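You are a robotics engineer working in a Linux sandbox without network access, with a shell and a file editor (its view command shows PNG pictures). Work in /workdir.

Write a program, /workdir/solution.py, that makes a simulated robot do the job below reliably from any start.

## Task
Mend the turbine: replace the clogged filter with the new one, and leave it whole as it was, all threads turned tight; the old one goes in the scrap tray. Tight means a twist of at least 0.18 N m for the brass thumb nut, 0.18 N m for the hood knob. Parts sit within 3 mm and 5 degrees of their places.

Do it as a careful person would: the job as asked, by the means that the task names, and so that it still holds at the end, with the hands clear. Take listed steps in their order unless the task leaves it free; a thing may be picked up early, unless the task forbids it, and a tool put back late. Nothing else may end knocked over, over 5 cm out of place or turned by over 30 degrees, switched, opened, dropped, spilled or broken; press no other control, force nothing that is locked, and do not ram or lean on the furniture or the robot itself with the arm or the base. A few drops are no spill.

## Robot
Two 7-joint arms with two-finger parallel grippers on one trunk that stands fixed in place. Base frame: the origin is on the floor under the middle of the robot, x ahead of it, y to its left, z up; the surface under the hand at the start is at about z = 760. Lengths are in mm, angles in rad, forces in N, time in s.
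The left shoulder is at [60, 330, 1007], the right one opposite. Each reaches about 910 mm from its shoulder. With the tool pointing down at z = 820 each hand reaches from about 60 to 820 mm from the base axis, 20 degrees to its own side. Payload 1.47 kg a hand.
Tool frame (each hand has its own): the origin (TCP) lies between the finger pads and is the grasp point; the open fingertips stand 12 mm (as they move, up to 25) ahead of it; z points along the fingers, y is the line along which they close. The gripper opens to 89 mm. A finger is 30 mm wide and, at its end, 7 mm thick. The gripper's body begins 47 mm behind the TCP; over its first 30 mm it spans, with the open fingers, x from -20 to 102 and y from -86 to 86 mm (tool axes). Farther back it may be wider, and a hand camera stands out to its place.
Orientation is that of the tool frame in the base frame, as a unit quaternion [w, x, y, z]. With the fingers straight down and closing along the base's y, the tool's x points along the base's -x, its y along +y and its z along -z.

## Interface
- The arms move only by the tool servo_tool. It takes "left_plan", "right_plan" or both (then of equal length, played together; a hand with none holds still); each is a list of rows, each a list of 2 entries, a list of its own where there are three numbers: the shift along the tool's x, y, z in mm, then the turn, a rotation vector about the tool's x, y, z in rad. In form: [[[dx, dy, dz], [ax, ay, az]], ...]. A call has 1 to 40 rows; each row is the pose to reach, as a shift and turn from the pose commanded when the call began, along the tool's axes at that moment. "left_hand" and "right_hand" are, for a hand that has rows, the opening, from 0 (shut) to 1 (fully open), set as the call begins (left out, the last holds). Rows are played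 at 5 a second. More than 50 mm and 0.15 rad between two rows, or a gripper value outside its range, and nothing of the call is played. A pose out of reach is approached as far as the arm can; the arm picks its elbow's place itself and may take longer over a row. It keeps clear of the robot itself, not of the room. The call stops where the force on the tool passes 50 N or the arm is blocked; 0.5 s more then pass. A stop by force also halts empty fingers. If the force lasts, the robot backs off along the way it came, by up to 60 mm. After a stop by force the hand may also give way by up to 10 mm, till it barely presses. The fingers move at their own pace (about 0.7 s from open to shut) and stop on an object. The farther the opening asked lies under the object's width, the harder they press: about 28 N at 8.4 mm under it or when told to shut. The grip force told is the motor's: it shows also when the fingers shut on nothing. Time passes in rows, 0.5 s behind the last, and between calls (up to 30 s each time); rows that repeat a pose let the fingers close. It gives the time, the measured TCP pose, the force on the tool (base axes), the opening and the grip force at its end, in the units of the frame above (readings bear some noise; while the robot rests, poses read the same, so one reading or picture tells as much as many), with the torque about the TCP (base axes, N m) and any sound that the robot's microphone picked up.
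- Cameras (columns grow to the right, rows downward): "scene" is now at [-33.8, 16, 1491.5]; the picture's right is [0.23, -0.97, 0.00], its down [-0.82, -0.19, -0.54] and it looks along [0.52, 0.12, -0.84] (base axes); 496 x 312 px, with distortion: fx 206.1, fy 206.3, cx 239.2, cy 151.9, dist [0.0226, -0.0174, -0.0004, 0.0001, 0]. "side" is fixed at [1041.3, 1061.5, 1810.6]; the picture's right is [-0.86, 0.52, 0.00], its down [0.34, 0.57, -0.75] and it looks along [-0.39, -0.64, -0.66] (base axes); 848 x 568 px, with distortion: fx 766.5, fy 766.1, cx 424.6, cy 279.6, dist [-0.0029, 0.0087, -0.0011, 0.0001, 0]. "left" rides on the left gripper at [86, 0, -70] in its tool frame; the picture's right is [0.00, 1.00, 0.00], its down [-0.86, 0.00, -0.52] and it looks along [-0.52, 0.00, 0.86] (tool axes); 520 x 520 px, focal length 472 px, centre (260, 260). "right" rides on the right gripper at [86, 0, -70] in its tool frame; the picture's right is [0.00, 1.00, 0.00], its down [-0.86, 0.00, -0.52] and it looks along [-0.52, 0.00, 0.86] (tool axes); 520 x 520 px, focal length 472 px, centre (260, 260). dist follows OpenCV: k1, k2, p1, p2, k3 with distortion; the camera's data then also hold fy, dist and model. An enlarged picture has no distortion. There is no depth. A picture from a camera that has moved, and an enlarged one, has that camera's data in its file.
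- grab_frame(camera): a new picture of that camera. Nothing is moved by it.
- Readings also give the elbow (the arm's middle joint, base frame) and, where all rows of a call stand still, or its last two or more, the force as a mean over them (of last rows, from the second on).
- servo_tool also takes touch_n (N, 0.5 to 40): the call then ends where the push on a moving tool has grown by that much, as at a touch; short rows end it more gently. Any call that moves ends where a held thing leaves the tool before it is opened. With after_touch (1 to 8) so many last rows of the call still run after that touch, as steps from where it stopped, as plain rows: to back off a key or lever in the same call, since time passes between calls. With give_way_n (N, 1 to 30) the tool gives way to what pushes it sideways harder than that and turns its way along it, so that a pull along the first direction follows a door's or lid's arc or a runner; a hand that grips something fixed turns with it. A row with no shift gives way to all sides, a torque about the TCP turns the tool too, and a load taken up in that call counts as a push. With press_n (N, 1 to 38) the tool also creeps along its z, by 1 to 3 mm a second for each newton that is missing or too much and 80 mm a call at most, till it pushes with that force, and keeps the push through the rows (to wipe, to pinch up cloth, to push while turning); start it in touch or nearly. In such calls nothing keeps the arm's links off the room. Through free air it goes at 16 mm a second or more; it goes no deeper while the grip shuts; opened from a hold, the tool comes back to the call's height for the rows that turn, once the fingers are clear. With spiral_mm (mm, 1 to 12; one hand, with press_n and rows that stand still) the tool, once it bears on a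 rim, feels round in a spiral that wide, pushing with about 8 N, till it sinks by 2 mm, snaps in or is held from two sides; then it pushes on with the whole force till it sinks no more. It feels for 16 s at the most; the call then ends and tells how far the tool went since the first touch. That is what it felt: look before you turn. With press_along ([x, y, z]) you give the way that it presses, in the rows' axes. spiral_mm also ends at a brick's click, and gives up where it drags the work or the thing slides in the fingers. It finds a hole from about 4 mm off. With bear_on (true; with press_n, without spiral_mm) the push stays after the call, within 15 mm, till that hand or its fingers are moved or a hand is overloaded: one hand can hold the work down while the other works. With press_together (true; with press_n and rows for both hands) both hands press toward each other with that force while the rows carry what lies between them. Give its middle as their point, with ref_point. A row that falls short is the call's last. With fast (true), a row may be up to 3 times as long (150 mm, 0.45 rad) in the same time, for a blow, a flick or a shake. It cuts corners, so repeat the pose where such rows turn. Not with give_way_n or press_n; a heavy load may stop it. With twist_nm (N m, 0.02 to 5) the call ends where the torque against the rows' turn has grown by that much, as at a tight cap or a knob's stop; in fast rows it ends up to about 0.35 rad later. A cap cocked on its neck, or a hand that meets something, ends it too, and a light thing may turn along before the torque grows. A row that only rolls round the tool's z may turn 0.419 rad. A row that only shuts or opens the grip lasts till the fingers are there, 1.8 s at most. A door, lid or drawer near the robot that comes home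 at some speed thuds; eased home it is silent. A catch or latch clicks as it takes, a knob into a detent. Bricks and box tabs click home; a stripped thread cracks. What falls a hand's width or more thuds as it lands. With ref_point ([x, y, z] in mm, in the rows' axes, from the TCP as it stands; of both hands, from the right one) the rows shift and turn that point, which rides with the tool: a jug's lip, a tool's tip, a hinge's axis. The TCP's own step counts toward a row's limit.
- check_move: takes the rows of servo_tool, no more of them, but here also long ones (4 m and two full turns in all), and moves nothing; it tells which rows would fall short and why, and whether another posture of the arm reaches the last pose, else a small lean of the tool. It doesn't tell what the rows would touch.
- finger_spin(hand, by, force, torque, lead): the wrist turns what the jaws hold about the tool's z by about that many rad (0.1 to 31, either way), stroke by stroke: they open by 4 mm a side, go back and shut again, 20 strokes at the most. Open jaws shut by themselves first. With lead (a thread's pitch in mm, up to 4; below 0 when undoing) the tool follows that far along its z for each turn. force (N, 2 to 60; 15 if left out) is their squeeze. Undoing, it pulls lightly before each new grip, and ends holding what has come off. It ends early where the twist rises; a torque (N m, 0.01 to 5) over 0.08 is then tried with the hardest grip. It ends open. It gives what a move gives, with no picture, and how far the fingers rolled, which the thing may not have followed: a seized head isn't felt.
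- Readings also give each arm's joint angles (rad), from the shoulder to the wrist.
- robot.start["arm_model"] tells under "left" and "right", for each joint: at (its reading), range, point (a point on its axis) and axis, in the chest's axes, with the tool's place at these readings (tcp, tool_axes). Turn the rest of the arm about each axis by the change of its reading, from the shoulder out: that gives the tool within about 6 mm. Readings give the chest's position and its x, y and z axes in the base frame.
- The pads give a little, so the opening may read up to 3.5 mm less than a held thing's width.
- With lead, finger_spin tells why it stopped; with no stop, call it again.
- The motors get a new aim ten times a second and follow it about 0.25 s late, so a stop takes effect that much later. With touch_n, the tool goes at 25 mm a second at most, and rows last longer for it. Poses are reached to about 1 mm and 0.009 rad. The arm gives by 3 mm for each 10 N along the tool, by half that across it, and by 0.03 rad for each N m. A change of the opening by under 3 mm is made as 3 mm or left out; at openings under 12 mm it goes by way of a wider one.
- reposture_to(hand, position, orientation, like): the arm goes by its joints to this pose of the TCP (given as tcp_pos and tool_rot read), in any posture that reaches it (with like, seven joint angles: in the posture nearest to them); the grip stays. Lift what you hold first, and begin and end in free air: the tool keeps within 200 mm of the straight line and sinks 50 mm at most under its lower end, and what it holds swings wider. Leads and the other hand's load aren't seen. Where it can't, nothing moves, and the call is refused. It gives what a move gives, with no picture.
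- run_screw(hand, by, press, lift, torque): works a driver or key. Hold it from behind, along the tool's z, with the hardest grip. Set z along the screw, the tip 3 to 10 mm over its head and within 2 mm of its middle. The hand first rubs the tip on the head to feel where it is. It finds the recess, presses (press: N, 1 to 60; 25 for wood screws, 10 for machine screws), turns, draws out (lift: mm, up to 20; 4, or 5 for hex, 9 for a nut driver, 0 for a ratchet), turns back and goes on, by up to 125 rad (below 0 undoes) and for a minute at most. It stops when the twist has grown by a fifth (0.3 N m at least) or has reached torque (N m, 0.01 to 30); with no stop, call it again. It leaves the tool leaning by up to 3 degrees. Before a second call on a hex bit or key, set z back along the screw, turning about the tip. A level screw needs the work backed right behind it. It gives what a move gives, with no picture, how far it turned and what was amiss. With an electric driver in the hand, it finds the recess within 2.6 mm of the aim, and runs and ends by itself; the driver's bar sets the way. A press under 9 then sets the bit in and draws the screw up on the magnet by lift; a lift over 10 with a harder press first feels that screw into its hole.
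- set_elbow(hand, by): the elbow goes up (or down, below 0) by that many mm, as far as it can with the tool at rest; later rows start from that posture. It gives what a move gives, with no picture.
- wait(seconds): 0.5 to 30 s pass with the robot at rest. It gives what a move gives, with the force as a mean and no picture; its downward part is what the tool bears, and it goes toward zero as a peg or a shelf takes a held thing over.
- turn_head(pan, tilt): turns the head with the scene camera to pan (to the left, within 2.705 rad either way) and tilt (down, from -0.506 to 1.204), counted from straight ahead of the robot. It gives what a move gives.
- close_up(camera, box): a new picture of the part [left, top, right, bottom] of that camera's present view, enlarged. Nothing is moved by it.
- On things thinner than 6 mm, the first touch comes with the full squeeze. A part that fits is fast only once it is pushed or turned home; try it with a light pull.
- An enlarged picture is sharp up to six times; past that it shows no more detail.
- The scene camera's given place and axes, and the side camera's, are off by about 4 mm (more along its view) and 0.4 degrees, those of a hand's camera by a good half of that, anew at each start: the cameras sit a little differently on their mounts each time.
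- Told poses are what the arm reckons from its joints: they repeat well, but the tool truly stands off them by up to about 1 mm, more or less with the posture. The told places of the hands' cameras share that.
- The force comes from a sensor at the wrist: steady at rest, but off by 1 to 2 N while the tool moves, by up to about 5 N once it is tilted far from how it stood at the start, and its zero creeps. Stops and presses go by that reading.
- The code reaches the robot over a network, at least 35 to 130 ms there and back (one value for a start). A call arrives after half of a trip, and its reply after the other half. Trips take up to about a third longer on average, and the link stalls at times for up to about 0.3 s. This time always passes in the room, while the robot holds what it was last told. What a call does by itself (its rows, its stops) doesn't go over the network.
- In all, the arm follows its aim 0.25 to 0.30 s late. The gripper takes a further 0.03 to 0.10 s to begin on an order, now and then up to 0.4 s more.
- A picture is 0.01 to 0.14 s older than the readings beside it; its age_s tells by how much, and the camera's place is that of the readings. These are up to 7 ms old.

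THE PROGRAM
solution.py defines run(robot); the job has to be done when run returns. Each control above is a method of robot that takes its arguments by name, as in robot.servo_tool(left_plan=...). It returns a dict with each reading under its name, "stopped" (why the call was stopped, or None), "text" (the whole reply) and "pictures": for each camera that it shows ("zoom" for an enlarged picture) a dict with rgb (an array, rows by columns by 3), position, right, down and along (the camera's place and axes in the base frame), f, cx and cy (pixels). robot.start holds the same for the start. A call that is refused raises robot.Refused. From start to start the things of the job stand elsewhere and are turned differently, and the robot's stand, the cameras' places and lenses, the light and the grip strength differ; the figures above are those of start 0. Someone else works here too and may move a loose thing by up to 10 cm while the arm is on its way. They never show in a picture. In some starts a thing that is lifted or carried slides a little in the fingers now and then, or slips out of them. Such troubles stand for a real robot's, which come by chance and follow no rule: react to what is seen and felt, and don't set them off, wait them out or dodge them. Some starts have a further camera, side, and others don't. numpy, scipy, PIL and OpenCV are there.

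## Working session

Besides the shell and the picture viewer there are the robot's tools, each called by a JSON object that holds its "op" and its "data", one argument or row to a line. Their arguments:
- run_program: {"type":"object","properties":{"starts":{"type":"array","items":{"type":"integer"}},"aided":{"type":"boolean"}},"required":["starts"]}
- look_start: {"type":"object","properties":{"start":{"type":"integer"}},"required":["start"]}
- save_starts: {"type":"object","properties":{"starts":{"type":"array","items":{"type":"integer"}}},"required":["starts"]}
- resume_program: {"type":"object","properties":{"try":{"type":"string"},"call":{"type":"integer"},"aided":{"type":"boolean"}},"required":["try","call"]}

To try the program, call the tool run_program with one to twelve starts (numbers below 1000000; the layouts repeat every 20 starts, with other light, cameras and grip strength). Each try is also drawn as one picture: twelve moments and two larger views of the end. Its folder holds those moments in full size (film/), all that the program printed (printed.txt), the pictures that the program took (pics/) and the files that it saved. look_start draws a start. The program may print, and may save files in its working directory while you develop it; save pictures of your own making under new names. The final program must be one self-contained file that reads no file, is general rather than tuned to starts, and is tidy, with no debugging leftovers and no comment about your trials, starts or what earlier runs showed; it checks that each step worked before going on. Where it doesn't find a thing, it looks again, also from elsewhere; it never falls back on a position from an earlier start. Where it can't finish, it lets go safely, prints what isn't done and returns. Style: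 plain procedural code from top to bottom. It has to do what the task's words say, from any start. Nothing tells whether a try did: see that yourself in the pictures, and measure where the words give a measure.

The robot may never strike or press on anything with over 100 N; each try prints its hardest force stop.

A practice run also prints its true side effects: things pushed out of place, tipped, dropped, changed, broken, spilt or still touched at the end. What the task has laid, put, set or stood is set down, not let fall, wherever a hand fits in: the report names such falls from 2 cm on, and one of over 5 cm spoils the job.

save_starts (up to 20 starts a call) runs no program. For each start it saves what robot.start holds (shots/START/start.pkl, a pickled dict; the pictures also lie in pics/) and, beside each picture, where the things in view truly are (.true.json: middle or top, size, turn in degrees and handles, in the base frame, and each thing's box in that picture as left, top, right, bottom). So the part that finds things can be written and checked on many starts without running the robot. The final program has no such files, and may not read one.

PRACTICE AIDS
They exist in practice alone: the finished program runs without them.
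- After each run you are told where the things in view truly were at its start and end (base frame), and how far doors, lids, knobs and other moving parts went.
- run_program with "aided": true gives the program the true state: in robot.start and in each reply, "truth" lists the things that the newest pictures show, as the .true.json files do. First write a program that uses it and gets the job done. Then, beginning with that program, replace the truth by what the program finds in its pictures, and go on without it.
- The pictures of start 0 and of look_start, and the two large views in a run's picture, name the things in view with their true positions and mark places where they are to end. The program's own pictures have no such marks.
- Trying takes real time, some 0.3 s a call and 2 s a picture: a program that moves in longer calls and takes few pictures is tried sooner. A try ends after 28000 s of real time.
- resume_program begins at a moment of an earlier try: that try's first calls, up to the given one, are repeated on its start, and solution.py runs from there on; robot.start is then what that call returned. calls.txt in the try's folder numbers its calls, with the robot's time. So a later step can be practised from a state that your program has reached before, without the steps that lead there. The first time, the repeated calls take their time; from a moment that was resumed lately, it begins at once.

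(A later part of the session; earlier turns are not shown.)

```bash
    """For each pixel the doubled direction of its edge, as a vector whose length tells how clear the edge is."""
    key = ('edges', round(2 * np.log2(max(blur, 1.0))))
    if key not in pic:
        blur = 2 ** (key[1] / 2)
        smooth = cv2.GaussianBlur(16 * np.sqrt(pic['rgb'].astype(np.float32) + 4), (0, 0), blur)
        du, dv = (cv2.Sobel(smooth, -1, *order) * blur / 8 for order in ((1, 0), (0, 1)))
        uu, vv, uv = (du * du).mean(2), (dv * dv).mean(2), (du * dv).mean(2)
        strength = np.sqrt(uu + vv)
        gain = (0.6 + 0.4 * strength / (strength + 12)) / (uu + vv + 1)
        pic[key] = np.dstack([(uu - vv) * gain, 2 * uv * gain]).astype(np.float32)
    return pic[key]


def edge_support(pic, outline, blur):
    """For each outline, about the share of it that lies along edges of the picture."""
    points, tangents, seen = outline
    pixels = project(pic, points)
    du, dv = np.moveaxis(project(pic, points + 0.2 * tangents) - pixels, -1, 0)
    shown = seen & (pixels > 1).all(-1) & (pixels < np.subtract(pic['rgb'].shape[1::-1], 2)).all(-1)
    field = sample(edge_field(pic, blur), pixels)
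    match = (field[..., 0] * (dv * dv - du * du) - field[..., 1] * 2 * du * dv) / (du * du + dv * dv + 1e-12)
    return (match * shown).sum(1) / np.maximum(shown.sum(1), 0.7 * seen.sum(1) + 1)


def fit(pic, model, centre, span, step, allowed=None):
    """Search the model's parameters from coarse to fine; return the best ones and their support."""
    step = np.broadcast_to(step, len(centre)).astype(float)
    depth = np.linalg.norm(model(np.array([centre], float))[0][0].mean(0) - pic['position'])
    while True:
        guesses = grid(centre, span, step)
        pixels = step[0] * pic['f'] / depth
        batches = np.array_split(guesses, len(guesses) // 1500 + 1)
        support = np.concatenate([edge_support(pic, model(batch), pixels / 2) for batch in batches])
        if allowed:
            support *= allowed(guesses)
        centre = guesses[support.argmax()]
        if pixels < 0.5:
            return centre, support.max()
        step = step / 2
        span = 3 * step * (np.asarray(span) > 0)


def fit_upright(pic, shape, near, span, rise=0.0):
    """The foot of an upright turned shape, up to span beside near and up to rise over or under it."""
    step = min(span / 4, radius_of(shape) / 7)
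    return fit(pic, lambda feet: turned_outline(shape, feet, UP, pic['position']), near, (span, span, rise), step)


def fit_floating(pic, shape, near, span):
    """The foot of an upright turned shape whose distance is told by its size."""
    middle = near + height_of(shape) / 2 * UP - pic['position']
    ray = middle / np.linalg.norm(middle)
    basis = np.array([pic['right'], np.cross(ray, pic['right']), ray])
    step = radius_of(shape) / 20
    best, support = fit(pic, lambda shifts: turned_outline(shape, near + shifts @ basis, UP, pic['position']),
                        np.zeros(3), (span, span, 8), (step, step, 4))
    return near + best @ basis, support


def fit_straight(pic, edges, near, span, turn_span):
    """Place and turn of a thing with straight edges."""
    step = min(span / 4, 6.0)
    size = np.abs(np.array(edges)[:, :2]).max()
    return fit(pic, lambda places: straight_outline(edges, places), near, (span, span, turn_span),
               (step, step, step / size))


def fit_resting(pic, name, near, span):
    """The place of a part that rests on the bench in any of its ways, up to span from near."""
    shape = PARTS[name]['shape']
    taken = [(place[:2], radius_of(PARTS[other]['shape'])) for other, place in S['loose'].items() if other != name]

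    def places(guesses):
        levels = surface(guesses[:, :2]) + rise_of(shape, tilt)
        return np.c_[guesses[:, :2], levels, np.full(len(guesses), tilt), guesses[:, 2]]

    def model(guesses):
        middles = places(guesses)
        axes = axis_of(middles)
        return turned_outline(shape, middles[:, :3] - height_of(shape) / 2 * axes, axes, pic['position'])

    def free(guesses):
        return np.all([np.linalg.norm(guesses[:, :2] - xy, axis=1) > r + 4 for xy, r in taken + [(S['stud'], 6)]], 0)

    best, best_support = None, -1.0
    for tilt in PARTS[name]['tilts']:
        step = min(span / 5, radius_of(shape) / (5 if tilt == LYING else 7))
        guess, support = fit(pic, model, (*near[:2], 0.0), (span, span, np.pi * (tilt == LYING)), (step, step, 0.2), free)
        note('      tilt', tilt, guess, support) #DEV
        if support > best_support:
            best, best_support = places(guess[None])[0], support
        if span > 50 and support > 0.55:
            break
    return best, best_support


def fit_held(pic, pose, name):
    """The middle of an upright part between the fingers, in the tool's axes, and its pitch toward the camera."""
    shape, axes = PARTS[name]['shape'], attitude(pose)
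    height = height_of(shape)
    top = (PADS + PARTS[name]['waist'] - height) * UP
    ray = (top - CAMERA) / np.linalg.norm(top - CAMERA)
    basis = np.array([[ray[2], 0, -ray[0]], [0, 1, 0], ray])

    def in_tool(guesses):
        pitch = guesses[:, 3]
        axis = np.stack([np.sin(pitch), 0 * pitch, -np.cos(pitch)], -1)
        return top + guesses[:, :3] @ basis - height * axis, axis

    def model(guesses):
        feet, part_axes = in_tool(guesses)
        return turned_outline(shape, pose[:3] + feet @ axes.T, part_axes @ axes.T, pic['position'])

    pitch = np.clip(S['grip'][1], -0.3, 0.3)
    best, support = fit(pic, model, (0, 0, 0, pitch), (10, 0.8, 12, 0.36), (0.8, 0.8, 3.0, 0.06))
    foot, axis = in_tool(best[None])
    record('held', name, pic, np.r_[best[:3] @ basis, best[3]], support, foot=pose[:3] + axes @ foot[0], axis=axes @ axis[0]) #DEV
    return (foot[0] + height / 2 * axis[0], best[3]), support
EOF
cat > src/c_arm.py <<'EOF'


# ---------------------------------------------------------------- the arm
# A pose is (x, y, z, bearing, lean about x, lean about y) of a tool that points down; the bearing is the
# direction in which its camera stands out.

def leaning(position, bearing, lean=0.0):
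    return np.r_[position, bearing, -lean * np.sin(bearing), lean * np.cos(bearing)]


def raised(pose, by):
    return pose + [0, 0, by, 0, 0, 0]


def turned(pose, by):
    return pose + [0, 0, 0, by, 0, 0]


def attitude(pose):
    turn = Rotation.from_rotvec([pose[4], pose[5], 0]) * Rotation.from_rotvec(pose[3] * UP)
    return turn.as_matrix() * [1, -1, -1]


def heading(place):
    """The bearing at which the wrist is in the middle of its travel."""
    x, y = place[:2] - SHOULDERS[S['hand']]
    return np.arctan2(y, x)


def stud_pose(z, turn=0.0):
    return leaning([*S['stud'], z], heading(S['stud']) + turn)


def spare_reach(pose):
    """How much farther the arm could stretch at this pose."""
    wrist = pose[:3] - 247 * attitude(pose)[:, 2]
    return 649 - np.hypot(np.linalg.norm(wrist[:2] - SHOULDERS[S['hand']]) - 76, wrist[2] - 1007)


def reading(name):
    return S['reading'][S['hand'] + '_' + name]


def measured():
    position = np.array(reading('tcp_pos'), float)
    turn = Rotation.from_quat(np.roll(reading('tool_rot'), -1)).as_matrix() * [1, -1, -1]
    lean = np.cross(UP, turn[:, 2]) / np.sinc(np.arccos(min(turn[2, 2], 1.0)) / np.pi)
    bearing = (Rotation.from_rotvec(-lean) * Rotation.from_matrix(turn)).as_rotvec()[2]
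    rough = heading(position) + reading('joint angles')[6] * (1 if S['hand'] == 'left' else -1)
    return np.r_[position, bearing + 2 * np.pi * round((rough - bearing) / (2 * np.pi)), lean[:2]]


def use_hand(hand):
    S['hand'] = hand
    S['pose'] = measured()


def move(*goals, step=40.0, settle=0, **options):
    """Go through the goals on straight lines. True if the arm got there, False if a touch or twist ended the move."""
    path = [S['pose']]
    for goal in goals:
        way = goal - path[-1]
        rows = int(max(np.linalg.norm(way[:3]) / step, np.linalg.norm(way[3:]) / 0.14)) + 1
        path += list(np.linspace(path[-1], goal, rows + 1)[1:])
    path += path[-1:] * settle
    for first in range(1, len(path), 40):
        start, poses = S['pose'], path[first:first + 40]
        back = attitude(start).T
        plan = [[(back @ (pose - start)[:3]).tolist(), Rotation.from_matrix(back @ attitude(pose)).as_rotvec().tolist()]
                for pose in poses]
        S['reading'] = S['robot'].servo_tool(**{S['hand'] + '_plan': plan}, **options)
        stop, reached = S['reading']['stopped'], measured()
        S['pose'] = poses[-1].copy()
        if stop and "row's line" in stop and np.allclose(np.delete(start, 2), np.delete(poses[-1], 2), atol=0.01):
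            S['pose'][2] = reached[2]
        elif stop or 'spiral_mm' in options or np.linalg.norm((reached - S['pose'])[:3]) > 6:
            S['pose'] = reached
        elif 'press_n' in options:
            S['pose'][2] = reached[2]
        elif not options:
            S['pose'] += (reached - S['pose']) * [0.5, 0.5, 0.5, 0.3, 0.3, 0.3]
        check_hold()
        if stop and not {'touch_n', 'twist_nm', 'spiral_mm'} & set(options):
            raise Setback('the arm was stopped: ' + stop)
        if stop:
            return False
    return True


def check_hold():
    name = S['held']
    if name and (reading('width') < PARTS[name]['width'] - 6 or 'left the tool' in (S['reading']['stopped'] or '')):
        S['held'] = None
        if name not in S['stack']:
            below = (S['pose'][:3] + attitude(S['pose']) @ S['grip'][0])[:2]
            S['loose'][name] = standing(PARTS[name]['shape'], np.r_[below, surface(below)])
        raise Setback('the %s slipped from the fingers' % name)


def set_fingers(opening):
    move(S['pose'], **{S['hand'] + '_hand': min(opening / FULL_OPENING, 1.0)})


def feel_to(z, force=3.0, step=2.0):
    """Go straight up or down to z; True if the tool met something on the way."""
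    return not move(raised(S['pose'], z - S['pose'][2]), step=step, touch_n=force)


def spin(by, pitch, torque):
    """Turn a threaded part stroke by stroke (clockwise if by is positive); return why that ended, if it did."""
    lead = pitch if by > 0 else -pitch
    S['reading'] = S['robot'].finger_spin(hand=S['hand'], by=by, force=15, torque=torque, lead=lead)
    S['pose'] = measured()
    return S['reading']['stopped'] or ''


# ---------------------------------------------------------------- the cameras

def camera_axes(pic):
    return np.c_[pic['right'], pic['down'], pic['along']]


def with_mount(pic, mount):
    """The picture with its camera shifted and turned by the mount's error, given in the camera's axes."""
    axes = camera_axes(pic)
    right, down, along = (axes @ Rotation.from_rotvec(mount[3:]).as_matrix()).T
    return dict(pic, position=pic['position'] + axes @ mount[:3], right=right, down=down, along=along)


def enlarge(camera, view, size, points):
    pixels = project(view, points)
    low = np.clip(pixels.min(0), 0, np.subtract(size, 40))
    high = np.clip(pixels.max(0), low + 40, size)
    return S['robot'].close_up(camera=camera, box=np.r_[low, high].round().astype(int).tolist())['pictures']['zoom']


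def hand_picture(points=None):
    """A picture of the hand camera, enlarged to these points if any are given."""
    if points is None:
        pic = S['robot'].grab_frame(camera=S['hand'])['pictures'][S['hand']]
    else:
        pose = measured()
        axes = attitude(pose)
        view = dict(position=pose[:3] + axes @ CAMERA, right=axes[:, 1], down=axes @ [-0.857, 0, -0.515],
                    along=axes @ [-0.515, 0, 0.857], f=472, cx=260, cy=260)
        pic = enlarge(S['hand'], view, (520, 520), points)
    return with_mount(pic, S['mount'])


def head_picture(points):
    """A picture of the head camera, enlarged to these points."""
    view = S['head view']
    pic = enlarge('scene', view, view['rgb'].shape[1::-1], points)
    pic['head'] = np.array(S['head shift']) #DEV
    return dict(pic, position=pic['position'] + np.r_[S['head shift'], 0])


def turn_head(pan, tilt):
    S['reading'] = S['robot'].turn_head(pan=float(pan), tilt=tilt)
    S['head view'] = S['robot'].grab_frame(camera='scene')['pictures']['scene']


# ---------------------------------------------------------------- keeping clear of things

def placed(points, place):
    return Rotation.from_rotvec(place[2] * UP).apply(points) + [place[0], place[1], 0]


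def within(xy, place, half_sides):
    cos, sin = np.cos(place[2]), np.sin(place[2])
    return (abs((xy - place[:2]) @ [[cos, -sin], [sin, cos]]) < half_sides).all(-1)


def surface(xy):
    """The level of the table, the tray or the turbine at these places."""
    level = np.where(within(xy, S['tray'], (54, 49)), TRAY_FLOOR, TABLE)
    level = np.where(within(xy, np.r_[S['stud'], S['case turn']], (60, 80)), DECK, level)
    distance = np.linalg.norm(xy - S['stud'], axis=-1)
    for name in S['stack']:
        for radius, height in PARTS[name]['shape']:
            level = np.maximum(level, (distance < radius) * (PARTS[name]['seat'] + height))
    return level


def obstacles(skip=None):
    """Points on the upper sides of all that stands on the bench."""
    board = grid([-22, 0, 0], (74, 210, 0), (9.25, 15, 1))
    board[:, 2] = TABLE + (board[:, 0] + 96) * 265 / 148
    case = np.r_[grid([0, 0, DECK], (60, 80, 0), 10), grid([0, 88, 812], (12, 6, 0), 6)]
    clouds = [placed(board, S['leaflet']), placed(case, [*S['stud'], S['case turn']]),
              straight_outline(TRAY_EDGES, S['tray'][None], 12)[0][0],
              grid([S['racks'], 0, RACK_TOP], (0, 900, 0), 15), around(S['stud'], 4, 900, STUD_TIP)]
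    places = {name: standing(PARTS[name]['shape'], np.r_[S['stud'], PARTS[name]['seat']]) for name in S['stack']}
    clouds += [shell(PARTS[name]['shape'], place) for name, place in {**places, **S['loose']}.items() if name != skip]
    return np.vstack(clouds)


def clearance(pose, points, opening, held=None):
    """The least distance from the points to the gripper and its load, taken as boxes that reach far up."""
    half = opening / 2
    boxes = [(-15, 15, half + 8, 25), (-15, 15, half + 15, 11), (-17, 17, half + 26, -5), (-20, 20, half + 41, -28),
             (-36, 36, 47, -47), (0, 103, 16, -47), (-53, 0, 13, -75), (-48, 48, 48, -130)]
    if held:
        shape, (middle, pitch) = PARTS[held]['shape'], S['grip']
        boxes.append((middle[0] - rise_of(shape, pitch + LYING), middle[0] + rise_of(shape, pitch - LYING),
                      radius_of(shape), middle[2] + rise_of(shape, pitch)))
    x, y, z = ((points - pose[:3]) @ attitude(pose)).T
    back, front, side, depth = np.array(boxes, float).T[..., None]
    gaps = np.maximum([np.maximum(back - x, x - front), abs(y) - side, z - depth], 0)
    return np.linalg.norm(gaps, axis=0).min()


def travel(goal):
    """Go to the goal over whatever stands between; where the goal itself is too tight, end over it."""
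    points = obstacles()
    way = goal - S['pose']
    path = np.linspace(S['pose'], goal, int(max(np.linalg.norm(way[:2]) / 25, np.linalg.norm(way[3:]) / 0.13)) + 2)
    for pose in path:
        while clearance(pose, points, reading('width'), S['held']) < 12:
            pose[2] += 4
    levels = np.pad(path[:, 2], 1, mode='edge')
    end = path[-1].copy()
    path[:, 2] = np.max([levels[:-2], levels[1:-1], levels[2:]], 0)
    move(*path, end, step=30.0 if S['held'] else 45.0, settle=1)


def roomiest(name, poses, costs):
    """Which of these poses leaves most room to open the fingers round the part, less its cost; and that room."""
    points = obstacles(skip=name)
    distances = np.linalg.norm(points[:, :2] - poses[0][:2], axis=1)
    points = points[distances <= max(330, distances.min())]
    rooms = [min(clearance(pose, points, PARTS[name]['width'] + 14), spare_reach(raised(pose, 40))) for pose in poses]
    turns = [abs(pose[3] - heading(pose)) for pose in poses]
    best = np.argmax(np.minimum(rooms, 25) + 8 * np.minimum(rooms, 5) - 1.5 * np.array(turns) - costs)
    return best, rooms[best]


def plan_grip(name, place):
    """The pose for taking a resting part, the grip that it gives, and the room round the gripper."""
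    part, axis = PARTS[name], axis_of(place)
    turns = np.linspace(-2.6, 2.6, 41)
    if place[3] == LYING:
        turns = (place[4] - heading(place) + np.array([0, np.pi])) % (2 * np.pi) - np.pi
    poses, grips, costs = [], [], []
    for turn in turns[abs(turns) < 2.7]:
        for lean in np.arange(LEANS[0] if abs(turn) < 0.9 else -LEANS[1], LEANS[1] + 0.01, 0.05)[::-3]:
            pose = leaning(place[:3], heading(place) + turn, lean)
            axes = attitude(pose)
            top = -axis if part.get('even') and axis @ axes[:, 0] < 0 and place[3] == LYING else axis
            pose[:3] += (part['waist'] - height_of(part['shape']) / 2) * top - PADS * axes[:, 2] + 8 * abs(lean) * UP
            pitch = np.arctan2(top @ axes[:, 0], -top @ axes[:, 2])
            poses.append(pose)
            grips.append(((place[:3] - pose[:3]) @ axes, pitch))
            costs.append(60 * abs(lean) if place[3] == STANDING else 30 * abs(pitch + np.clip(-pitch, *LEANS)))
    best, room = roomiest(name, poses, costs)
    return poses[best], grips[best], room


def pose_for(spot, bearing):
    """The pose that stands the held part on this spot, as nearly upright as the tool can lean."""
    middle, pitch = S['grip']
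    lean = np.clip(-pitch, *LEANS)
    pose = leaning(spot + rise_of(PARTS[S['held']]['shape'], pitch + lean) * UP, bearing, lean)
    pose[:3] -= attitude(pose) @ middle
    return pose


def plan_release(spot):
    """The pose for standing the held part on this spot, and the room round the gripper."""
    widest = 0.8 if S['grip'][1] > LEANS[1] else 2.6
    poses = [pose_for(spot, heading(spot) + turn) for turn in np.linspace(-widest, widest, 41)]
    best, room = roomiest(S['held'], poses, 0.0)
    return poses[best], room
EOF
cat > src/d_find.py <<'EOF'


# ---------------------------------------------------------------- finding things

def park_hand():
    """Take the hand up and aside, out of the head camera's view."""
    aside = np.array([270.0, 520.0 if S['hand'] == 'left' else -520.0, 1200.0])
    up = raised(S['pose'], max(1060.0 - S['pose'][2], 0.0))
    while spare_reach(up) < 10 and up[2] > S['pose'][2]:
        up[2] -= 5
    move(up, leaning(aside, heading(aside)))


def map_bare_table():
    """Map the even surface that the tray stands on: for each cell, how far it extends all round."""
    cells = grid([S['tray'][0], S['tray'][1] - 50, TABLE], (260, 520, 0), 4.0).reshape(131, -1, 3)
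    pic = head_picture(cells.reshape(-1, 3))
    colour = sample(log_colour(pic) + 9, project(pic, cells))
    near_tray = abs(np.linalg.norm(cells[..., :2] - S['tray'][:2], axis=2) - 95) < 10
    colour -= np.median(colour[near_tray], 0)
    brightness = colour.mean(2)
    slope = cv2.morphologyEx(brightness, cv2.MORPH_GRADIENT, np.ones((3, 3)))
    even = (np.linalg.norm(colour - brightness[..., None], axis=2) < 0.07) & (abs(brightness) < 0.35) & (slope < 0.12)
    regions = label(cv2.morphologyEx(cv2.medianBlur(even.astype(np.uint8), 3), cv2.MORPH_OPEN, np.ones((3, 3))))[0]
    table = regions == np.bincount(regions[near_tray & (regions > 0)], minlength=2)[1:].argmax() + 1
    extent = 4 * distance_transform_edt(np.pad(table[1:-1, 1:-1], 1))
    S['map'] = np.dstack([cells[..., :2], extent])[::3, ::3].reshape(-1, 3)


def survey():
    """Find the turbine, the tray, the leaflet stand and the new filter with the head camera."""
    for pan, tilt in ((0.1, 0.9), (-0.3, 0.8), (0.5, 0.8), (0.1, 0.6), (0.1, 1.1)):
        turn_head(pan, tilt)
        pic = head_picture(around((500, 0), 600, TABLE, TABLE))
        case, blue = coloured_patch(pic, 'blue', 820, 150, (500, 0), 400)
        tray, red = coloured_patch(pic, 'red', 772, 100, (500, 0), 500)
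        if blue < 0.35 or red < 0.7:
            continue
        pic = head_picture(around(case, 130, TABLE, 950))
        stack, stack_support = fit_upright(pic, HOOD_AND_KNOB, np.r_[case, DECK], 50)
        S['stud'] = stack[:2]
        S['case turn'] = fit_straight(pic, CASE_EDGES, [*S['stud'], 0], 5, 1.6)[0][2]
        S['racks'] = S['stud'][0] + 145
        pic = head_picture(around(tray, 110, TABLE, TABLE))
        S['tray'], tray_support = fit_straight(pic, TRAY_EDGES, [*tray, 0], 8, 0.8)
        beside = S['stud'] + [0, 390]
        pic = head_picture(around(beside, 300, TABLE, 1030))
        S['leaflet'], leaflet_support = fit_straight(pic, LEAFLET_EDGES, [*beside, 0], 150, 0.4)
        pic = head_picture(around(S['stud'], 270, TABLE, 800))
        spare, filter_support = fit_upright(pic, FILTER, np.r_[S['stud'], TABLE], 300)
        S['loose']['new filter'] = standing(FILTER, spare)
        note('survey', S['stud'], stack_support, S['case turn'], 'tray', S['tray'], tray_support, 'leaflet', S['leaflet'], leaflet_support, 'filter', spare, filter_support) #DEV
        if min(stack_support, tray_support, leaflet_support, filter_support) > 0.35:
            return map_bare_table()
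    raise Setback('the turbine, the tray, the leaflet and the new filter were not all seen')


def calibrate():
    """Look at the knob from several sides and heights, and work out how the hand camera truly sits."""
    seen_by_head = S['stud']
    sight_stud()
    seat, sights = PARTS['knob']['seat'], []
    for aside, ahead, z, turn in ((0, 0, 1045, -2.1), (0, 0, 990, -2.1), (0, 0, 990, 0), (45, 0, 1020, 0),
                                  (-45, 0, 1020, 0), (0, -40, 1000, 0), (0, 0, 1045, 0), (0, 0, 1045, 2.1),
                                  (0, 0, 990, 2.1)):
        pose = stud_pose(z, turn)
        pose[:3] += attitude(pose) @ [ahead, aside, 0]
        if spare_reach(pose) < 5:
            continue
        travel(pose)
        pic = hand_picture(around(S['stud'], 24, seat - 2, seat + 19))
        foot, support = fit_floating(pic, KNOB, np.r_[S['stud'], seat], 6)
        record('calib', 'knob', pic, foot, support) #DEV
        if support > 0.4:
            sights.append((pic, (foot + 14 * UP - pic['position']) @ camera_axes(pic)))
    if len(sights) < 5:
        raise Setback('the hand camera did not see the knob well enough')

    def misses(guess):
        errors = []
        for pic, seen in sights:
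            view = with_mount(pic, guess[:6])
            due = ([*guess[6:], seat + 14] - view['position']) @ camera_axes(view)
            errors += [*(due[:2] - seen[:2] * due[2] / seen[2]) / 0.15, (due[2] - seen[2]) / (0.004 * seen[2])]
        return np.r_[errors, guess[:3] / 3, guess[3:6] / 0.005]

    result = least_squares(misses, np.r_[np.zeros(6), S['stud']], loss='soft_l1', x_scale='jac')
    S['mount'], S['stud'] = result.x[:6], result.x[6:]
    note('mount', S['mount'][:3], S['mount'][3:] * 1000, 'stud', S['stud'], 'res', result.fun[:-6]) #DEV
    shift = S['stud'] - seen_by_head
    if np.linalg.norm(shift) < 25:
        S['head shift'] = shift
        for place in (S['tray'], S['leaflet'], S['map'], S['loose']['new filter']):
            place[..., :2] += shift


def sight_stud():
    """Renew the turbine's place by its case, then by the stud's tip or the knob on it; True if that was seen."""
    set_fingers(FULL_OPENING)
    for turn in (0.0, -1.2, 1.2, 0.0):
        travel(stud_pose(1045.0, turn))
        pic = hand_picture()
        case, support = fit_straight(pic, CASE_EDGES, [*S['stud'], S['case turn']], 120, 0.7)
        record('case', 'case', pic, case, support) #DEV
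        if support < 0.3:
            continue
        moved = np.linalg.norm(case[:2] - S['stud'])
        S['stud'], S['case turn'] = case[:2], case[2]
        if moved > 25:
            continue
        travel(stud_pose(995.0, turn))
        pic = hand_picture(around(case, 24, 925, 958))
        if 'knob' in S['stack']:
            place, support = fit_floating(pic, KNOB, np.r_[S['stud'], PARTS['knob']['seat'] + 2], 7)
        else:
            place, support = fit_upright(pic, STUD_END, np.r_[S['stud'], STUD_TIP], 4)
        record('tip', 'knob' if 'knob' in S['stack'] else 'tip', pic, place, support) #DEV
        if support > 0.35:
            S['stud'] = place[:2]
            return True
    return False


def sight_on_stud(name):
    """The foot of a part that is on the stud, at whatever height; None if it is not there."""
    shape, seat = PARTS[name]['shape'], PARTS[name]['seat']
    play = max(shape[0][0] - 4, 1.5)
    rise = min((STUD_TIP - seat) / 2, 12.0 if radius_of(shape) > 20 else 24.0)
    for turn in (0.0, 1.2, -1.2):
        travel(stud_pose(995.0, turn))
        pic = hand_picture(around(S['stud'], radius_of(shape) + play + 4, seat, seat + 2 * rise + height_of(shape)))
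        foot, support = fit_upright(pic, shape, np.r_[S['stud'], seat + rise], max(play, 2.0), rise + 3)
        record('top', name, pic, foot, support) #DEV
        if support > 0.36:
            return foot
    return None


def look_down(spot, height, turn):
    """A wide picture of the hand camera round this spot."""
    bearing = heading(spot) + turn
    pose = leaning([*spot + 30 * np.array([np.cos(bearing), np.sin(bearing)]), surface(spot) + 185 + height], bearing)
    while spare_reach(pose) < 10:
        pose[:3] += 0.02 * (np.r_[SHOULDERS[S['hand']], 900] - pose[:3])
    travel(pose)
    return hand_picture()


def hover_over(name, place):
    """Bring the open fingers just over a place and look closely; return the grip pose if the part is there."""
    shape = PARTS[name]['shape']
    size = np.hypot(radius_of(shape), height_of(shape) / 2)
    for _ in range(3):
        S['loose'][name] = place
        pose, S['grip'], room = plan_grip(name, place)
        note('grip pose', name, pose, S['grip'], 'room', room) #DEV
        if room < 1.5:
            return None
        set_fingers(PARTS[name]['width'] + 14)
        travel(raised(pose, 60.0))
        if feel_to(pose[2] + 22 + 12 * (place[3] == LYING), force=4.0, step=5.0):
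            return None
        pic = hand_picture(around(place, size + 8, place[2] - rise_of(shape, place[3]), place[2] + size / 2))
        seen, support = fit_resting(pic, name, place, 12)
        record('near', name, pic, seen, support) #DEV
        if support < 0.36:
            return None
        if np.linalg.norm(axis_of(seen) - axis_of(place)) < 0.1 and np.linalg.norm((seen - place)[:3]) < 4:
            S['loose'][name] = seen
            return pose + np.r_[(seen - place)[:3], 0, 0, 0]
        place = seen
    return None


def search(name):
    """Find a loose part, first round its last known place, then along the bench; return the grip pose."""
    last = S['loose'][name]
    height = min(height_of(PARTS[name]['shape']), 60)
    views = [(0, 0.0), (0, 0.0), (0, 2.1), (0, None), (0, -2.1)]
    views += [(aside * side, turn) for turn in (None, 2.1) for aside in (200, 400, 600) for side in (-1, 1)]
    for aside, turn in views:
        spot = last[:2] + [0, aside]
        if turn is None:
            park_hand()
            pic = head_picture(around(spot, 170, TABLE, TABLE + 60))
        elif spare_reach(leaning([*spot, 800], 0.0)) > -60:
            set_fingers(FULL_OPENING)
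            pic = look_down(spot, height, turn)
        else:
            continue
        place, support = fit_resting(pic, name, spot, 135)
        record('far', name, pic, place, support, near=last) #DEV
        pose = hover_over(name, place) if support > (0.15 if aside == 0 else 0.3) else None
        if pose is not None:
            return pose
        if support > 0.5:
            last = place
        S['loose'][name] = last
    raise Setback('the %s was not found where the hand can take it' % name)


def gauge_held():
    """See how the held part sits in the fingers; False if it is not nearly upright in them."""
    name, pose = S['held'], measured()
    middle, pitch = S['grip']
    if abs(pitch) > 0.5:
        return False
    shape = PARTS[name]['shape']
    x, y, z = pose[:3] + attitude(pose) @ middle
    pic = hand_picture(around((x, y), radius_of(shape) + 8, z - height_of(shape) / 2 - 6, z + height_of(shape) / 2 + 3))
    grip, support = fit_held(pic, pose, name)
    if support > 0.3:
        S['grip'] = grip
    return support > 0.3 and abs(grip[1]) < 0.2
EOF
cat > src/e_job.py <<'EOF'


# ---------------------------------------------------------------- handling parts

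def close_on(name):
    set_fingers(0.0)
    if abs(reading('width') - PARTS[name]['width']) > 2.5:
        raise Setback('the fingers did not close on the %s' % name)
    S['held'] = name


def let_go(name):
    """Open the fingers round the part and draw them off it."""
    S['held'] = None
    set_fingers(max(reading('width'), PARTS[name]['width']) + 14)
    feel_to(S['pose'][2] + 25, force=8.0, step=5.0)


def parking_spot(name):
    """A place on bare table, far from its edges and from other things, and within easy reach."""
    radius = radius_of(PARTS[name]['shape'])
    cells = S['map'][(S['map'][:, 2] > radius + 12) & (surface(S['map'][:, :2]) == TABLE)]
    spots, gaps = cells[:, :2], np.full(len(cells), 60.0)
    for other, place in S['loose'].items():
        gaps = np.minimum(gaps, np.linalg.norm(spots - place[:2], axis=1) - radius - radius_of(PARTS[other]['shape']))
    stretch = np.maximum(np.linalg.norm(spots - SHOULDERS[S['hand']], axis=1) - 600, 0)
    merit = np.minimum(cells[:, 2], 85) + 1.5 * gaps - 0.08 * np.linalg.norm(spots - S['stud'], axis=1) - 0.3 * stretch
    for least_room in (15, 5):
        for best in np.argsort(-merit)[:400:2]:
            if gaps[best] > least_room and plan_release(np.r_[spots[best], TABLE])[1] > least_room:
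                return np.r_[spots[best], TABLE]
    raise Setback('there is no free place for the %s' % name)


def set_down(spot):
    """Stand the held part on this spot, feeling for the surface."""
    name = S['held']
    pose = plan_release(spot)[0]
    travel(raised(pose, 35.0))
    gauge_held()
    pose = pose_for(spot, pose[3])
    move(np.r_[pose[:2], S['pose'][2], pose[3:]])
    if not feel_to(pose[2] - 15) or S['pose'][2] > pose[2] + 12:
        raise Setback('the %s did not come to stand' % name)
    note('set down', name, spot, 'dz', S['pose'][2] - pose[2]) #DEV
    S['loose'][name] = standing(PARTS[name]['shape'], spot)
    let_go(name)


def pick_up(name):
    """Take a part that rests on the bench."""
    pose = search(name)
    move(np.r_[pose[:2], S['pose'][2], pose[3:]])
    if feel_to(pose[2], force=4.0) and S['pose'][2] > pose[2] + 4:
        raise Setback('the fingers met something beside the %s' % name)
    close_on(name)
    del S['loose'][name]
    move(raised(S['pose'], 30.0), step=10.0)


def comes_up():
    """Pull lightly on the held part; True if it follows, else the pull is taken off again."""
    start = S['pose']
    if move(raised(start, 6.0), step=1.0, settle=1, touch_n=5.0):
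        return True
    move(start)
    return False


def unscrew(name):
    """Break the held part loose, run it up its thread, and end holding it free."""
    pitch = PARTS[name]['pitch']
    S['held'] = None
    spin(-3, pitch, 0.45)
    for _ in range(10):
        ended = spin(-31, pitch, 0.08)
        if 'come off' in ended:
            close_on(name)
        elif ended:
            # Where it catches, it is eased back and then turned on under a light pull.
            move(stud_pose(S['pose'][2]))
            close_on(name)
            move(turned(S['pose'], -1.1), twist_nm=0.15)
            move(raised(S['pose'], 1.5))
            move(turned(raised(S['pose'], 0.7), 2.6), twist_nm=0.45)
        if ended and comes_up():
            return
        S['held'] = None
    raise Setback('the %s does not come off its thread' % name)


def lift_off_stud(name):
    if feel_to(S['pose'][2] + STUD_TIP + 12 - held_foot(), force=10.0, step=4.0):
        raise Setback('the %s does not lift off the stud' % name)
    S['stack'].remove(name)


def held_foot():
    """The level of the held part's lowest point."""
    middle, pitch = S['grip']
    return (S['pose'][:3] + attitude(S['pose']) @ middle)[2] - rise_of(PARTS[S['held']]['shape'], pitch)


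def take_off(name, foot):
    """Take the top part off the stud, unscrewing it if it is on a thread."""
    part = PARTS[name]
    seated = np.r_[S['stud'], part['seat']]
    if np.linalg.norm(foot - seated) < 3.5:
        foot = seated
    pose = leaning(foot + (part['waist'] + PADS) * UP, heading(foot) - np.pi / 2 * ('pitch' in part))
    S['grip'] = ((PADS + part['waist'] - height_of(part['shape']) / 2) * UP, 0.0)
    set_fingers(part['width'] + 14)
    move(raised(pose, max(20.0, STUD_TIP + 35 - pose[2])))
    if feel_to(pose[2], force=4.0, step=3.0) and S['pose'][2] > pose[2] + 3:
        raise Setback('the fingers met something beside the %s' % name)
    close_on(name)
    if 'pitch' in part and (foot is seated or not comes_up()):
        unscrew(name)
    lift_off_stud(name)


def get_hold(name):
    """Take the part from the stud or from the bench, wherever it is."""
    if name in S['stack']:
        sight_stud()
        foot = sight_on_stud(name)
        if foot is not None:
            return take_off(name, foot)
        S['stack'].remove(name)
        S['loose'][name] = standing(PARTS[name]['shape'], np.r_[S['stud'], DECK])
    pick_up(name)


def put_on(name):
    """Lower the held part over the stud, down to its seat or to the start of its thread."""
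    part = PARTS[name]
    bearing = heading(S['stud']) + 2.4 * ('pitch' in part)
    rest = np.r_[S['stud'], part['seat'] + part.get('thread', 0.0)]
    travel(raised(pose_for(rest, bearing), STUD_TIP + 16 - rest[2]))
    pic = hand_picture()
    case, support = fit_straight(pic, CASE_EDGES, [*S['stud'], S['case turn']], 30, 0.1)
    record('check', 'case', pic, case, support) #DEV
    if support < 0.22 or np.linalg.norm(case[:2] - S['stud']) > 5:
        raise Setback('the turbine is no longer where it stood')
    if not gauge_held():
        raise Setback('the %s sits askew in the fingers' % name)
    pose = pose_for(rest, bearing)
    move(raised(pose, STUD_TIP + 5 - rest[2]), step=4.0, settle=1)
    S['stack'].append(name)
    for _ in range(3):
        touched = feel_to(pose[2] - 10)
        note('touch', name, touched, 'dz', S['pose'][2] - pose[2], (measured() - pose)[:2]) #DEV
        if not touched:
            raise Setback('the %s met no seat' % name)
        if S['pose'][2] < pose[2] + 2.0:
            return
        move(S['pose'], press_n=8.0, spiral_mm=3.0)
        move(raised(S['pose'], 1.5))
    raise Setback('the %s does not go down the stud' % name)


def screw_tight(name):
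    """Start the held part on its thread, and turn it until the twist is reached."""
    part, bearing = PARTS[name], S['pose'][3]
    spot = np.r_[S['stud'], part['seat']]
    offset = S['pose'] - pose_for(spot, bearing)
    move(*[pose_for(spot, bearing - turn) + offset for turn in np.linspace(0.12, 4.8, 40)], press_n=4.0, twist_nm=0.25)
    if comes_up():
        raise Setback('the %s did not catch its thread' % name)
    S['held'] = None
    set_fingers(part['width'] + 12)
    hold = part['seat'] + part['waist'] + PADS
    move(stud_pose(hold + part['thread'] - part['pitch'], np.pi / 2))
    if not any('torque asked' in spin(31, part['pitch'], TWIST) for _ in range(6)):
        raise Setback('the %s does not get tight' % name)
    note('tight', name, 'dz', S['pose'][2] - hold) #DEV


# ---------------------------------------------------------------- the job

def prepare():
    for hand in SHOULDERS:
        use_hand(hand)
        park_hand()
    survey()
    stretch = {hand: np.linalg.norm(S['stud'] - shoulder) for hand, shoulder in SHOULDERS.items()}
    use_hand('right' if stretch['right'] < max(635, stretch['left']) else 'left')
    calibrate()


def remove(name):
    get_hold(name)
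    set_down(parking_spot(name))


def scrap(name):
    get_hold(name)
    while abs(S['grip'][1]) > 0.5:
        set_down(parking_spot(name))
        pick_up(name)
    for _ in range(3):
        travel(raised(plan_release(np.r_[S['tray'][:2], TRAY_FLOOR])[0], 100.0))
        pic = hand_picture()
        tray, support = fit_straight(pic, TRAY_EDGES, S['tray'], 120, 0.8)
        record('tray', 'tray', pic, tray, support) #DEV
        moved = np.linalg.norm((tray - S['tray'])[:2])
        if support > 0.25:
            S['tray'] = tray
        if support > 0.25 and moved < 15:
            break
    set_down(np.r_[S['tray'][:2], TRAY_FLOOR])


def install(name):
    if name not in S['stack'] and not S['sighted']:
        if not sight_stud():
            raise Setback('the tip of the stud was not seen')
    S['sighted'] = False
    get_hold(name)
    for _ in range(4):
        if abs(S['grip'][1]) < 0.2:
            break
        set_down(parking_spot(name))
        pick_up(name)
    put_on(name)
    if 'pitch' in PARTS[name]:
        screw_tight(name)
    let_go(name)
    S['sighted'] = sight_stud()
    foot = sight_on_stud(name)
    if foot is None or np.linalg.norm(foot - [*S['stud'], PARTS[name]['seat']]) > 3.5:
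        raise Setback('the %s is not in its seat' % name)


def free_hand(name):
    """After a setback: stand on the bench what is still held, and take the open fingers clear."""
    if S['held'] and name in S['stack']:
        if comes_up():
            lift_off_stud(name)
    if S['held'] and name not in S['stack']:
        return set_down(parking_spot(name))
    let_go(name)
    if name in S['loose'] and np.linalg.norm(S['loose'][name][:2] - S['stud']) < 15:
        del S['loose'][name]
        S['stack'].append(name)


def attempt(step, name):
    for _ in range(6):
        try:
            if S['unsettled']:
                free_hand(name)
            S['unsettled'] = True
            step(name)
            S['unsettled'] = False
            return True
        except Setback as trouble:
            print('Setback:', trouble)
            note('SETBACK', trouble) #DEV
    return False


STEPS = [(remove, 'knob'), (remove, 'hood'), (remove, 'nut'), (remove, 'plate'), (scrap, 'old filter'),
         (install, 'new filter'), (install, 'plate'), (install, 'nut'), (install, 'hood'), (install, 'knob')]


def work(steps):
    for number, (step, name) in enumerate(steps):
        S['step'] = len(STEPS) - len(steps) + number #DEV
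        if not attempt(step, name):
            print('Not done:', ', '.join('%s the %s' % (step.__name__, name) for step, name in steps[number:]))
            free_hand(name)
            break
    else:
        print('done')
    park_hand()


def run(robot):
    robot = Spy(robot) #DEV
    S.update(robot=robot, reading=robot.start, held=None, mount=np.zeros(6), loose={}, unsettled=False, sighted=False,
             stack=['old filter', 'plate', 'nut', 'hood', 'knob'])
    S['head shift'] = np.zeros(2)
    try:
        prepare()
        work(STEPS)
    except Setback as trouble:
        print('Not done:', trouble)
    finally: #DEV
        dump() #DEV
EOF
dev/build.sh
cat > dev/rec.py <<'EOF'
import sys, os, glob, pickle
sys.path.insert(0,'/workdir/dev')
cwd=os.getcwd(); os.chdir('/tmp')
from full import *
import full
os.chdir(cwd)
from util import load
def files(run):
    calls=[int(l.split()[0]) for l in open(run+'/calls.txt') if l.split()[-1] in('grab_frame','close_up')]
    fs=sorted((f for f in glob.glob(run+'/pics/*.png') if not os.path.basename(f).startswith('000_')),key=lambda f:int(os.path.basename(f).split('_')[0]))
    return dict(zip(calls[len(calls)-len(fs):],fs))
def records(run):
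    F=files(run); R=pickle.load(open(run+'/records.pkl','rb'))
    for r in R: r['file']=F.get(r['call']); r['run']=run
    return R
def picture(r):
    p=load(r['file']); p['call']=r['call']
    return with_mount(p,r['mount']) if r.get('head') is None else dict(p,position=p['position']+np.r_[r['head'],0])
def restore(run,call):
    snap,m=pickle.load(open(run+'/snap.pkl','rb')); S.clear(); S.update(snap[call],map=m,reading=dict(clock=0))
def place_outline(name,x,pic):
    sh=PARTS[name]['shape']; a=axis_of(x); return turned_outline(sh,(x[:3]-a*height_of(sh)/2)[None],a,pic['position'])
def outline_of(r,pic):
    n=r['name']; x=np.array(r['result'])
    if n in('case','tray'): return straight_outline(CASE_EDGES if n=='case' else TRAY_EDGES,x[None])
    shape=STUD_END if n=='tip' else PARTS[n]['shape']
    if r['tag']=='held': return turned_outline(shape,r['foot'][None],r['axis'],pic['position'])
    if len(x)==5: return place_outline(n,x,pic)
    return turned_outline(shape,x[None],UP,pic['position'])
def overlay(pic,outline,size=400,text=''):
    k=size/pic['rgb'].shape[0]
    im=cv2.resize(pic['rgb'],None,fx=k,fy=k,interpolation=cv2.INTER_AREA if k<1 else cv2.INTER_CUBIC)
    if outline is not None:
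        for u,v in (project(pic,outline[0][0][outline[2][0]])+.5)*k-.5: cv2.circle(im,(int(u*16),int(v*16)),18,(0,255,0),-1,cv2.LINE_AA,4)
    cv2.putText(im,text,(3,14),0,.45,(255,0,255),1,cv2.LINE_AA)
    return im[...,::-1]
def sheet(ims,cols=5,out='/workdir/v1.png'):
    rows=[np.hstack(ims[k:k+cols]) for k in range(0,len(ims),cols)]; W=max(r.shape[1] for r in rows)
    cv2.imwrite(out,np.vstack([np.pad(r,((0,0),(0,W-r.shape[1]),(0,0))) for r in rows]))
if __name__=='__main__':
    # rec.py size cols run:call,call ...
    ims=[]
    for a in sys.argv[3:]:
        run,cs=a.split(':'); run=glob.glob('/workdir/runs/'+run)[0]; F=files(run)
        R={r['call']:r for r in records(run)} if os.path.exists(run+'/records.pkl') else {}
        for c in map(int,cs.split(',')):
            if c in R:
                p=picture(R[c]); ims.append(overlay(p,outline_of(R[c],p),int(sys.argv[1]),'%s #%d %s %.2f'%(run.split('start')[1],c,R[c]['tag'],R[c]['support'])))
            else: ims.append(overlay(load(F[c]),None,int(sys.argv[1]),'%s #%d'%(run.split('start')[1],c)))
    sheet(ims,int(sys.argv[2]))
EOF
cat > dev/resume.py <<'EOF'
"""resume.py run call [extra.py]: solution.py that restores the state of that call and goes on"""
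import sys,pickle,base64,zlib,glob
run=glob.glob('/workdir/runs/'+sys.argv[1])[0]; call=int(sys.argv[2])
snap,m=pickle.load(open(run+'/snap.pkl','rb')); s=dict(snap[call],map=m)
body=open(sys.argv[3]).read() if len(sys.argv)>3 else 'def probe():\n    work(STEPS[S["step"]:])\n'
open('/workdir/solution.py','w').write(open('/workdir/dev/full.py').read()+'\n\n'+body+'''

def run(robot):
    import base64, zlib
    S.update(pickle.loads(zlib.decompress(base64.b64decode(%r))))
    S.update(robot=Spy(robot), reading=robot.start)
    if S['hand'] + '_width' not in robot.start: S['reading'] = S['robot'].wait(seconds=0.5)
    S['head view'] = S['robot'].grab_frame(camera='scene')['pictures']['scene']
    try: probe()
    finally: dump()
'''%base64.b64encode(zlib.compress(pickle.dumps(s))).decode())
print({k:s[k] for k in('step','held','stack','unsettled')})
EOF
cat > /tmp/t.py <<'EOF'
import sys; sys.path.insert(0,'/workdir/dev')
from rec import *
import time
full.note=lambda *a: print('     ',*a)
ims=[]
for run,call,name,near,stud,stack,loose in (('023_start53',196,'nut',(358,182),(475,70),['new filter','plate'],{}),('023_start53',198,'nut',(358,182),(475,70),['new filter','plate'],{}),('023_start41',90,'nut',(430,-35),(525,70),['old filter','plate'],{}),('023_start46',162,'plate',(389,-459),(475,-30),['new filter'],{'knob':np.array([390,-339,768,0,0.])})):
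    run='/workdir/runs/'+run; R=records(run); p=load(files(run)[call])
    if p['position'][2]<1400: p=with_mount(p,R[-1]['mount'])
    S.update(stud=np.array(stud,float),stack=stack,loose=loose,tray=np.r_[np.add(stud,[15,-190]),0.]); S['case turn']=0.
    t=time.time(); pl,s=fit_resting(p,name,near,135); print(pl,s,time.time()-t); ims.append(overlay(p,place_outline(name,pl,p),400))
sheet(ims,4)
EOF
python3 /tmp/t.py
```

```text
1108 solution.py
            tilt 0.0 [352.05 195.11   0.  ] 0.22080507135604577
            tilt 1.5707963267948966 [375.85 144.18  -2.56] 0.6125931706669325
[375.85 144.18 773.6    1.57  -2.56] 0.6125931706669325 10.455217838287354
            tilt 0.0 [357.03 180.54   0.  ] 0.5320524625072551
            tilt 1.5707963267948966 [224.72 281.28  -0.8 ] 0.6118085849337234
[224.72 281.28 773.6    1.57  -0.8 ] 0.6118085849337234 9.549078941345215
            tilt 0.0 [443.72 -13.14   0.  ] 0.7831317709978228
[443.72 -13.14 766.4    0.     0.  ] 0.7831317709978228 0.4430384635925293
            tilt 0.0 [ 388.75 -459.25    0.  ] 0.2418579125473663
            tilt 3.141592653589793 [ 389.25 -459.5     0.  ] 0.3806777026231782
[ 389.25 -459.5   767.      3.14    0.  ] 0.3806777026231782 0.44576191902160645
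```

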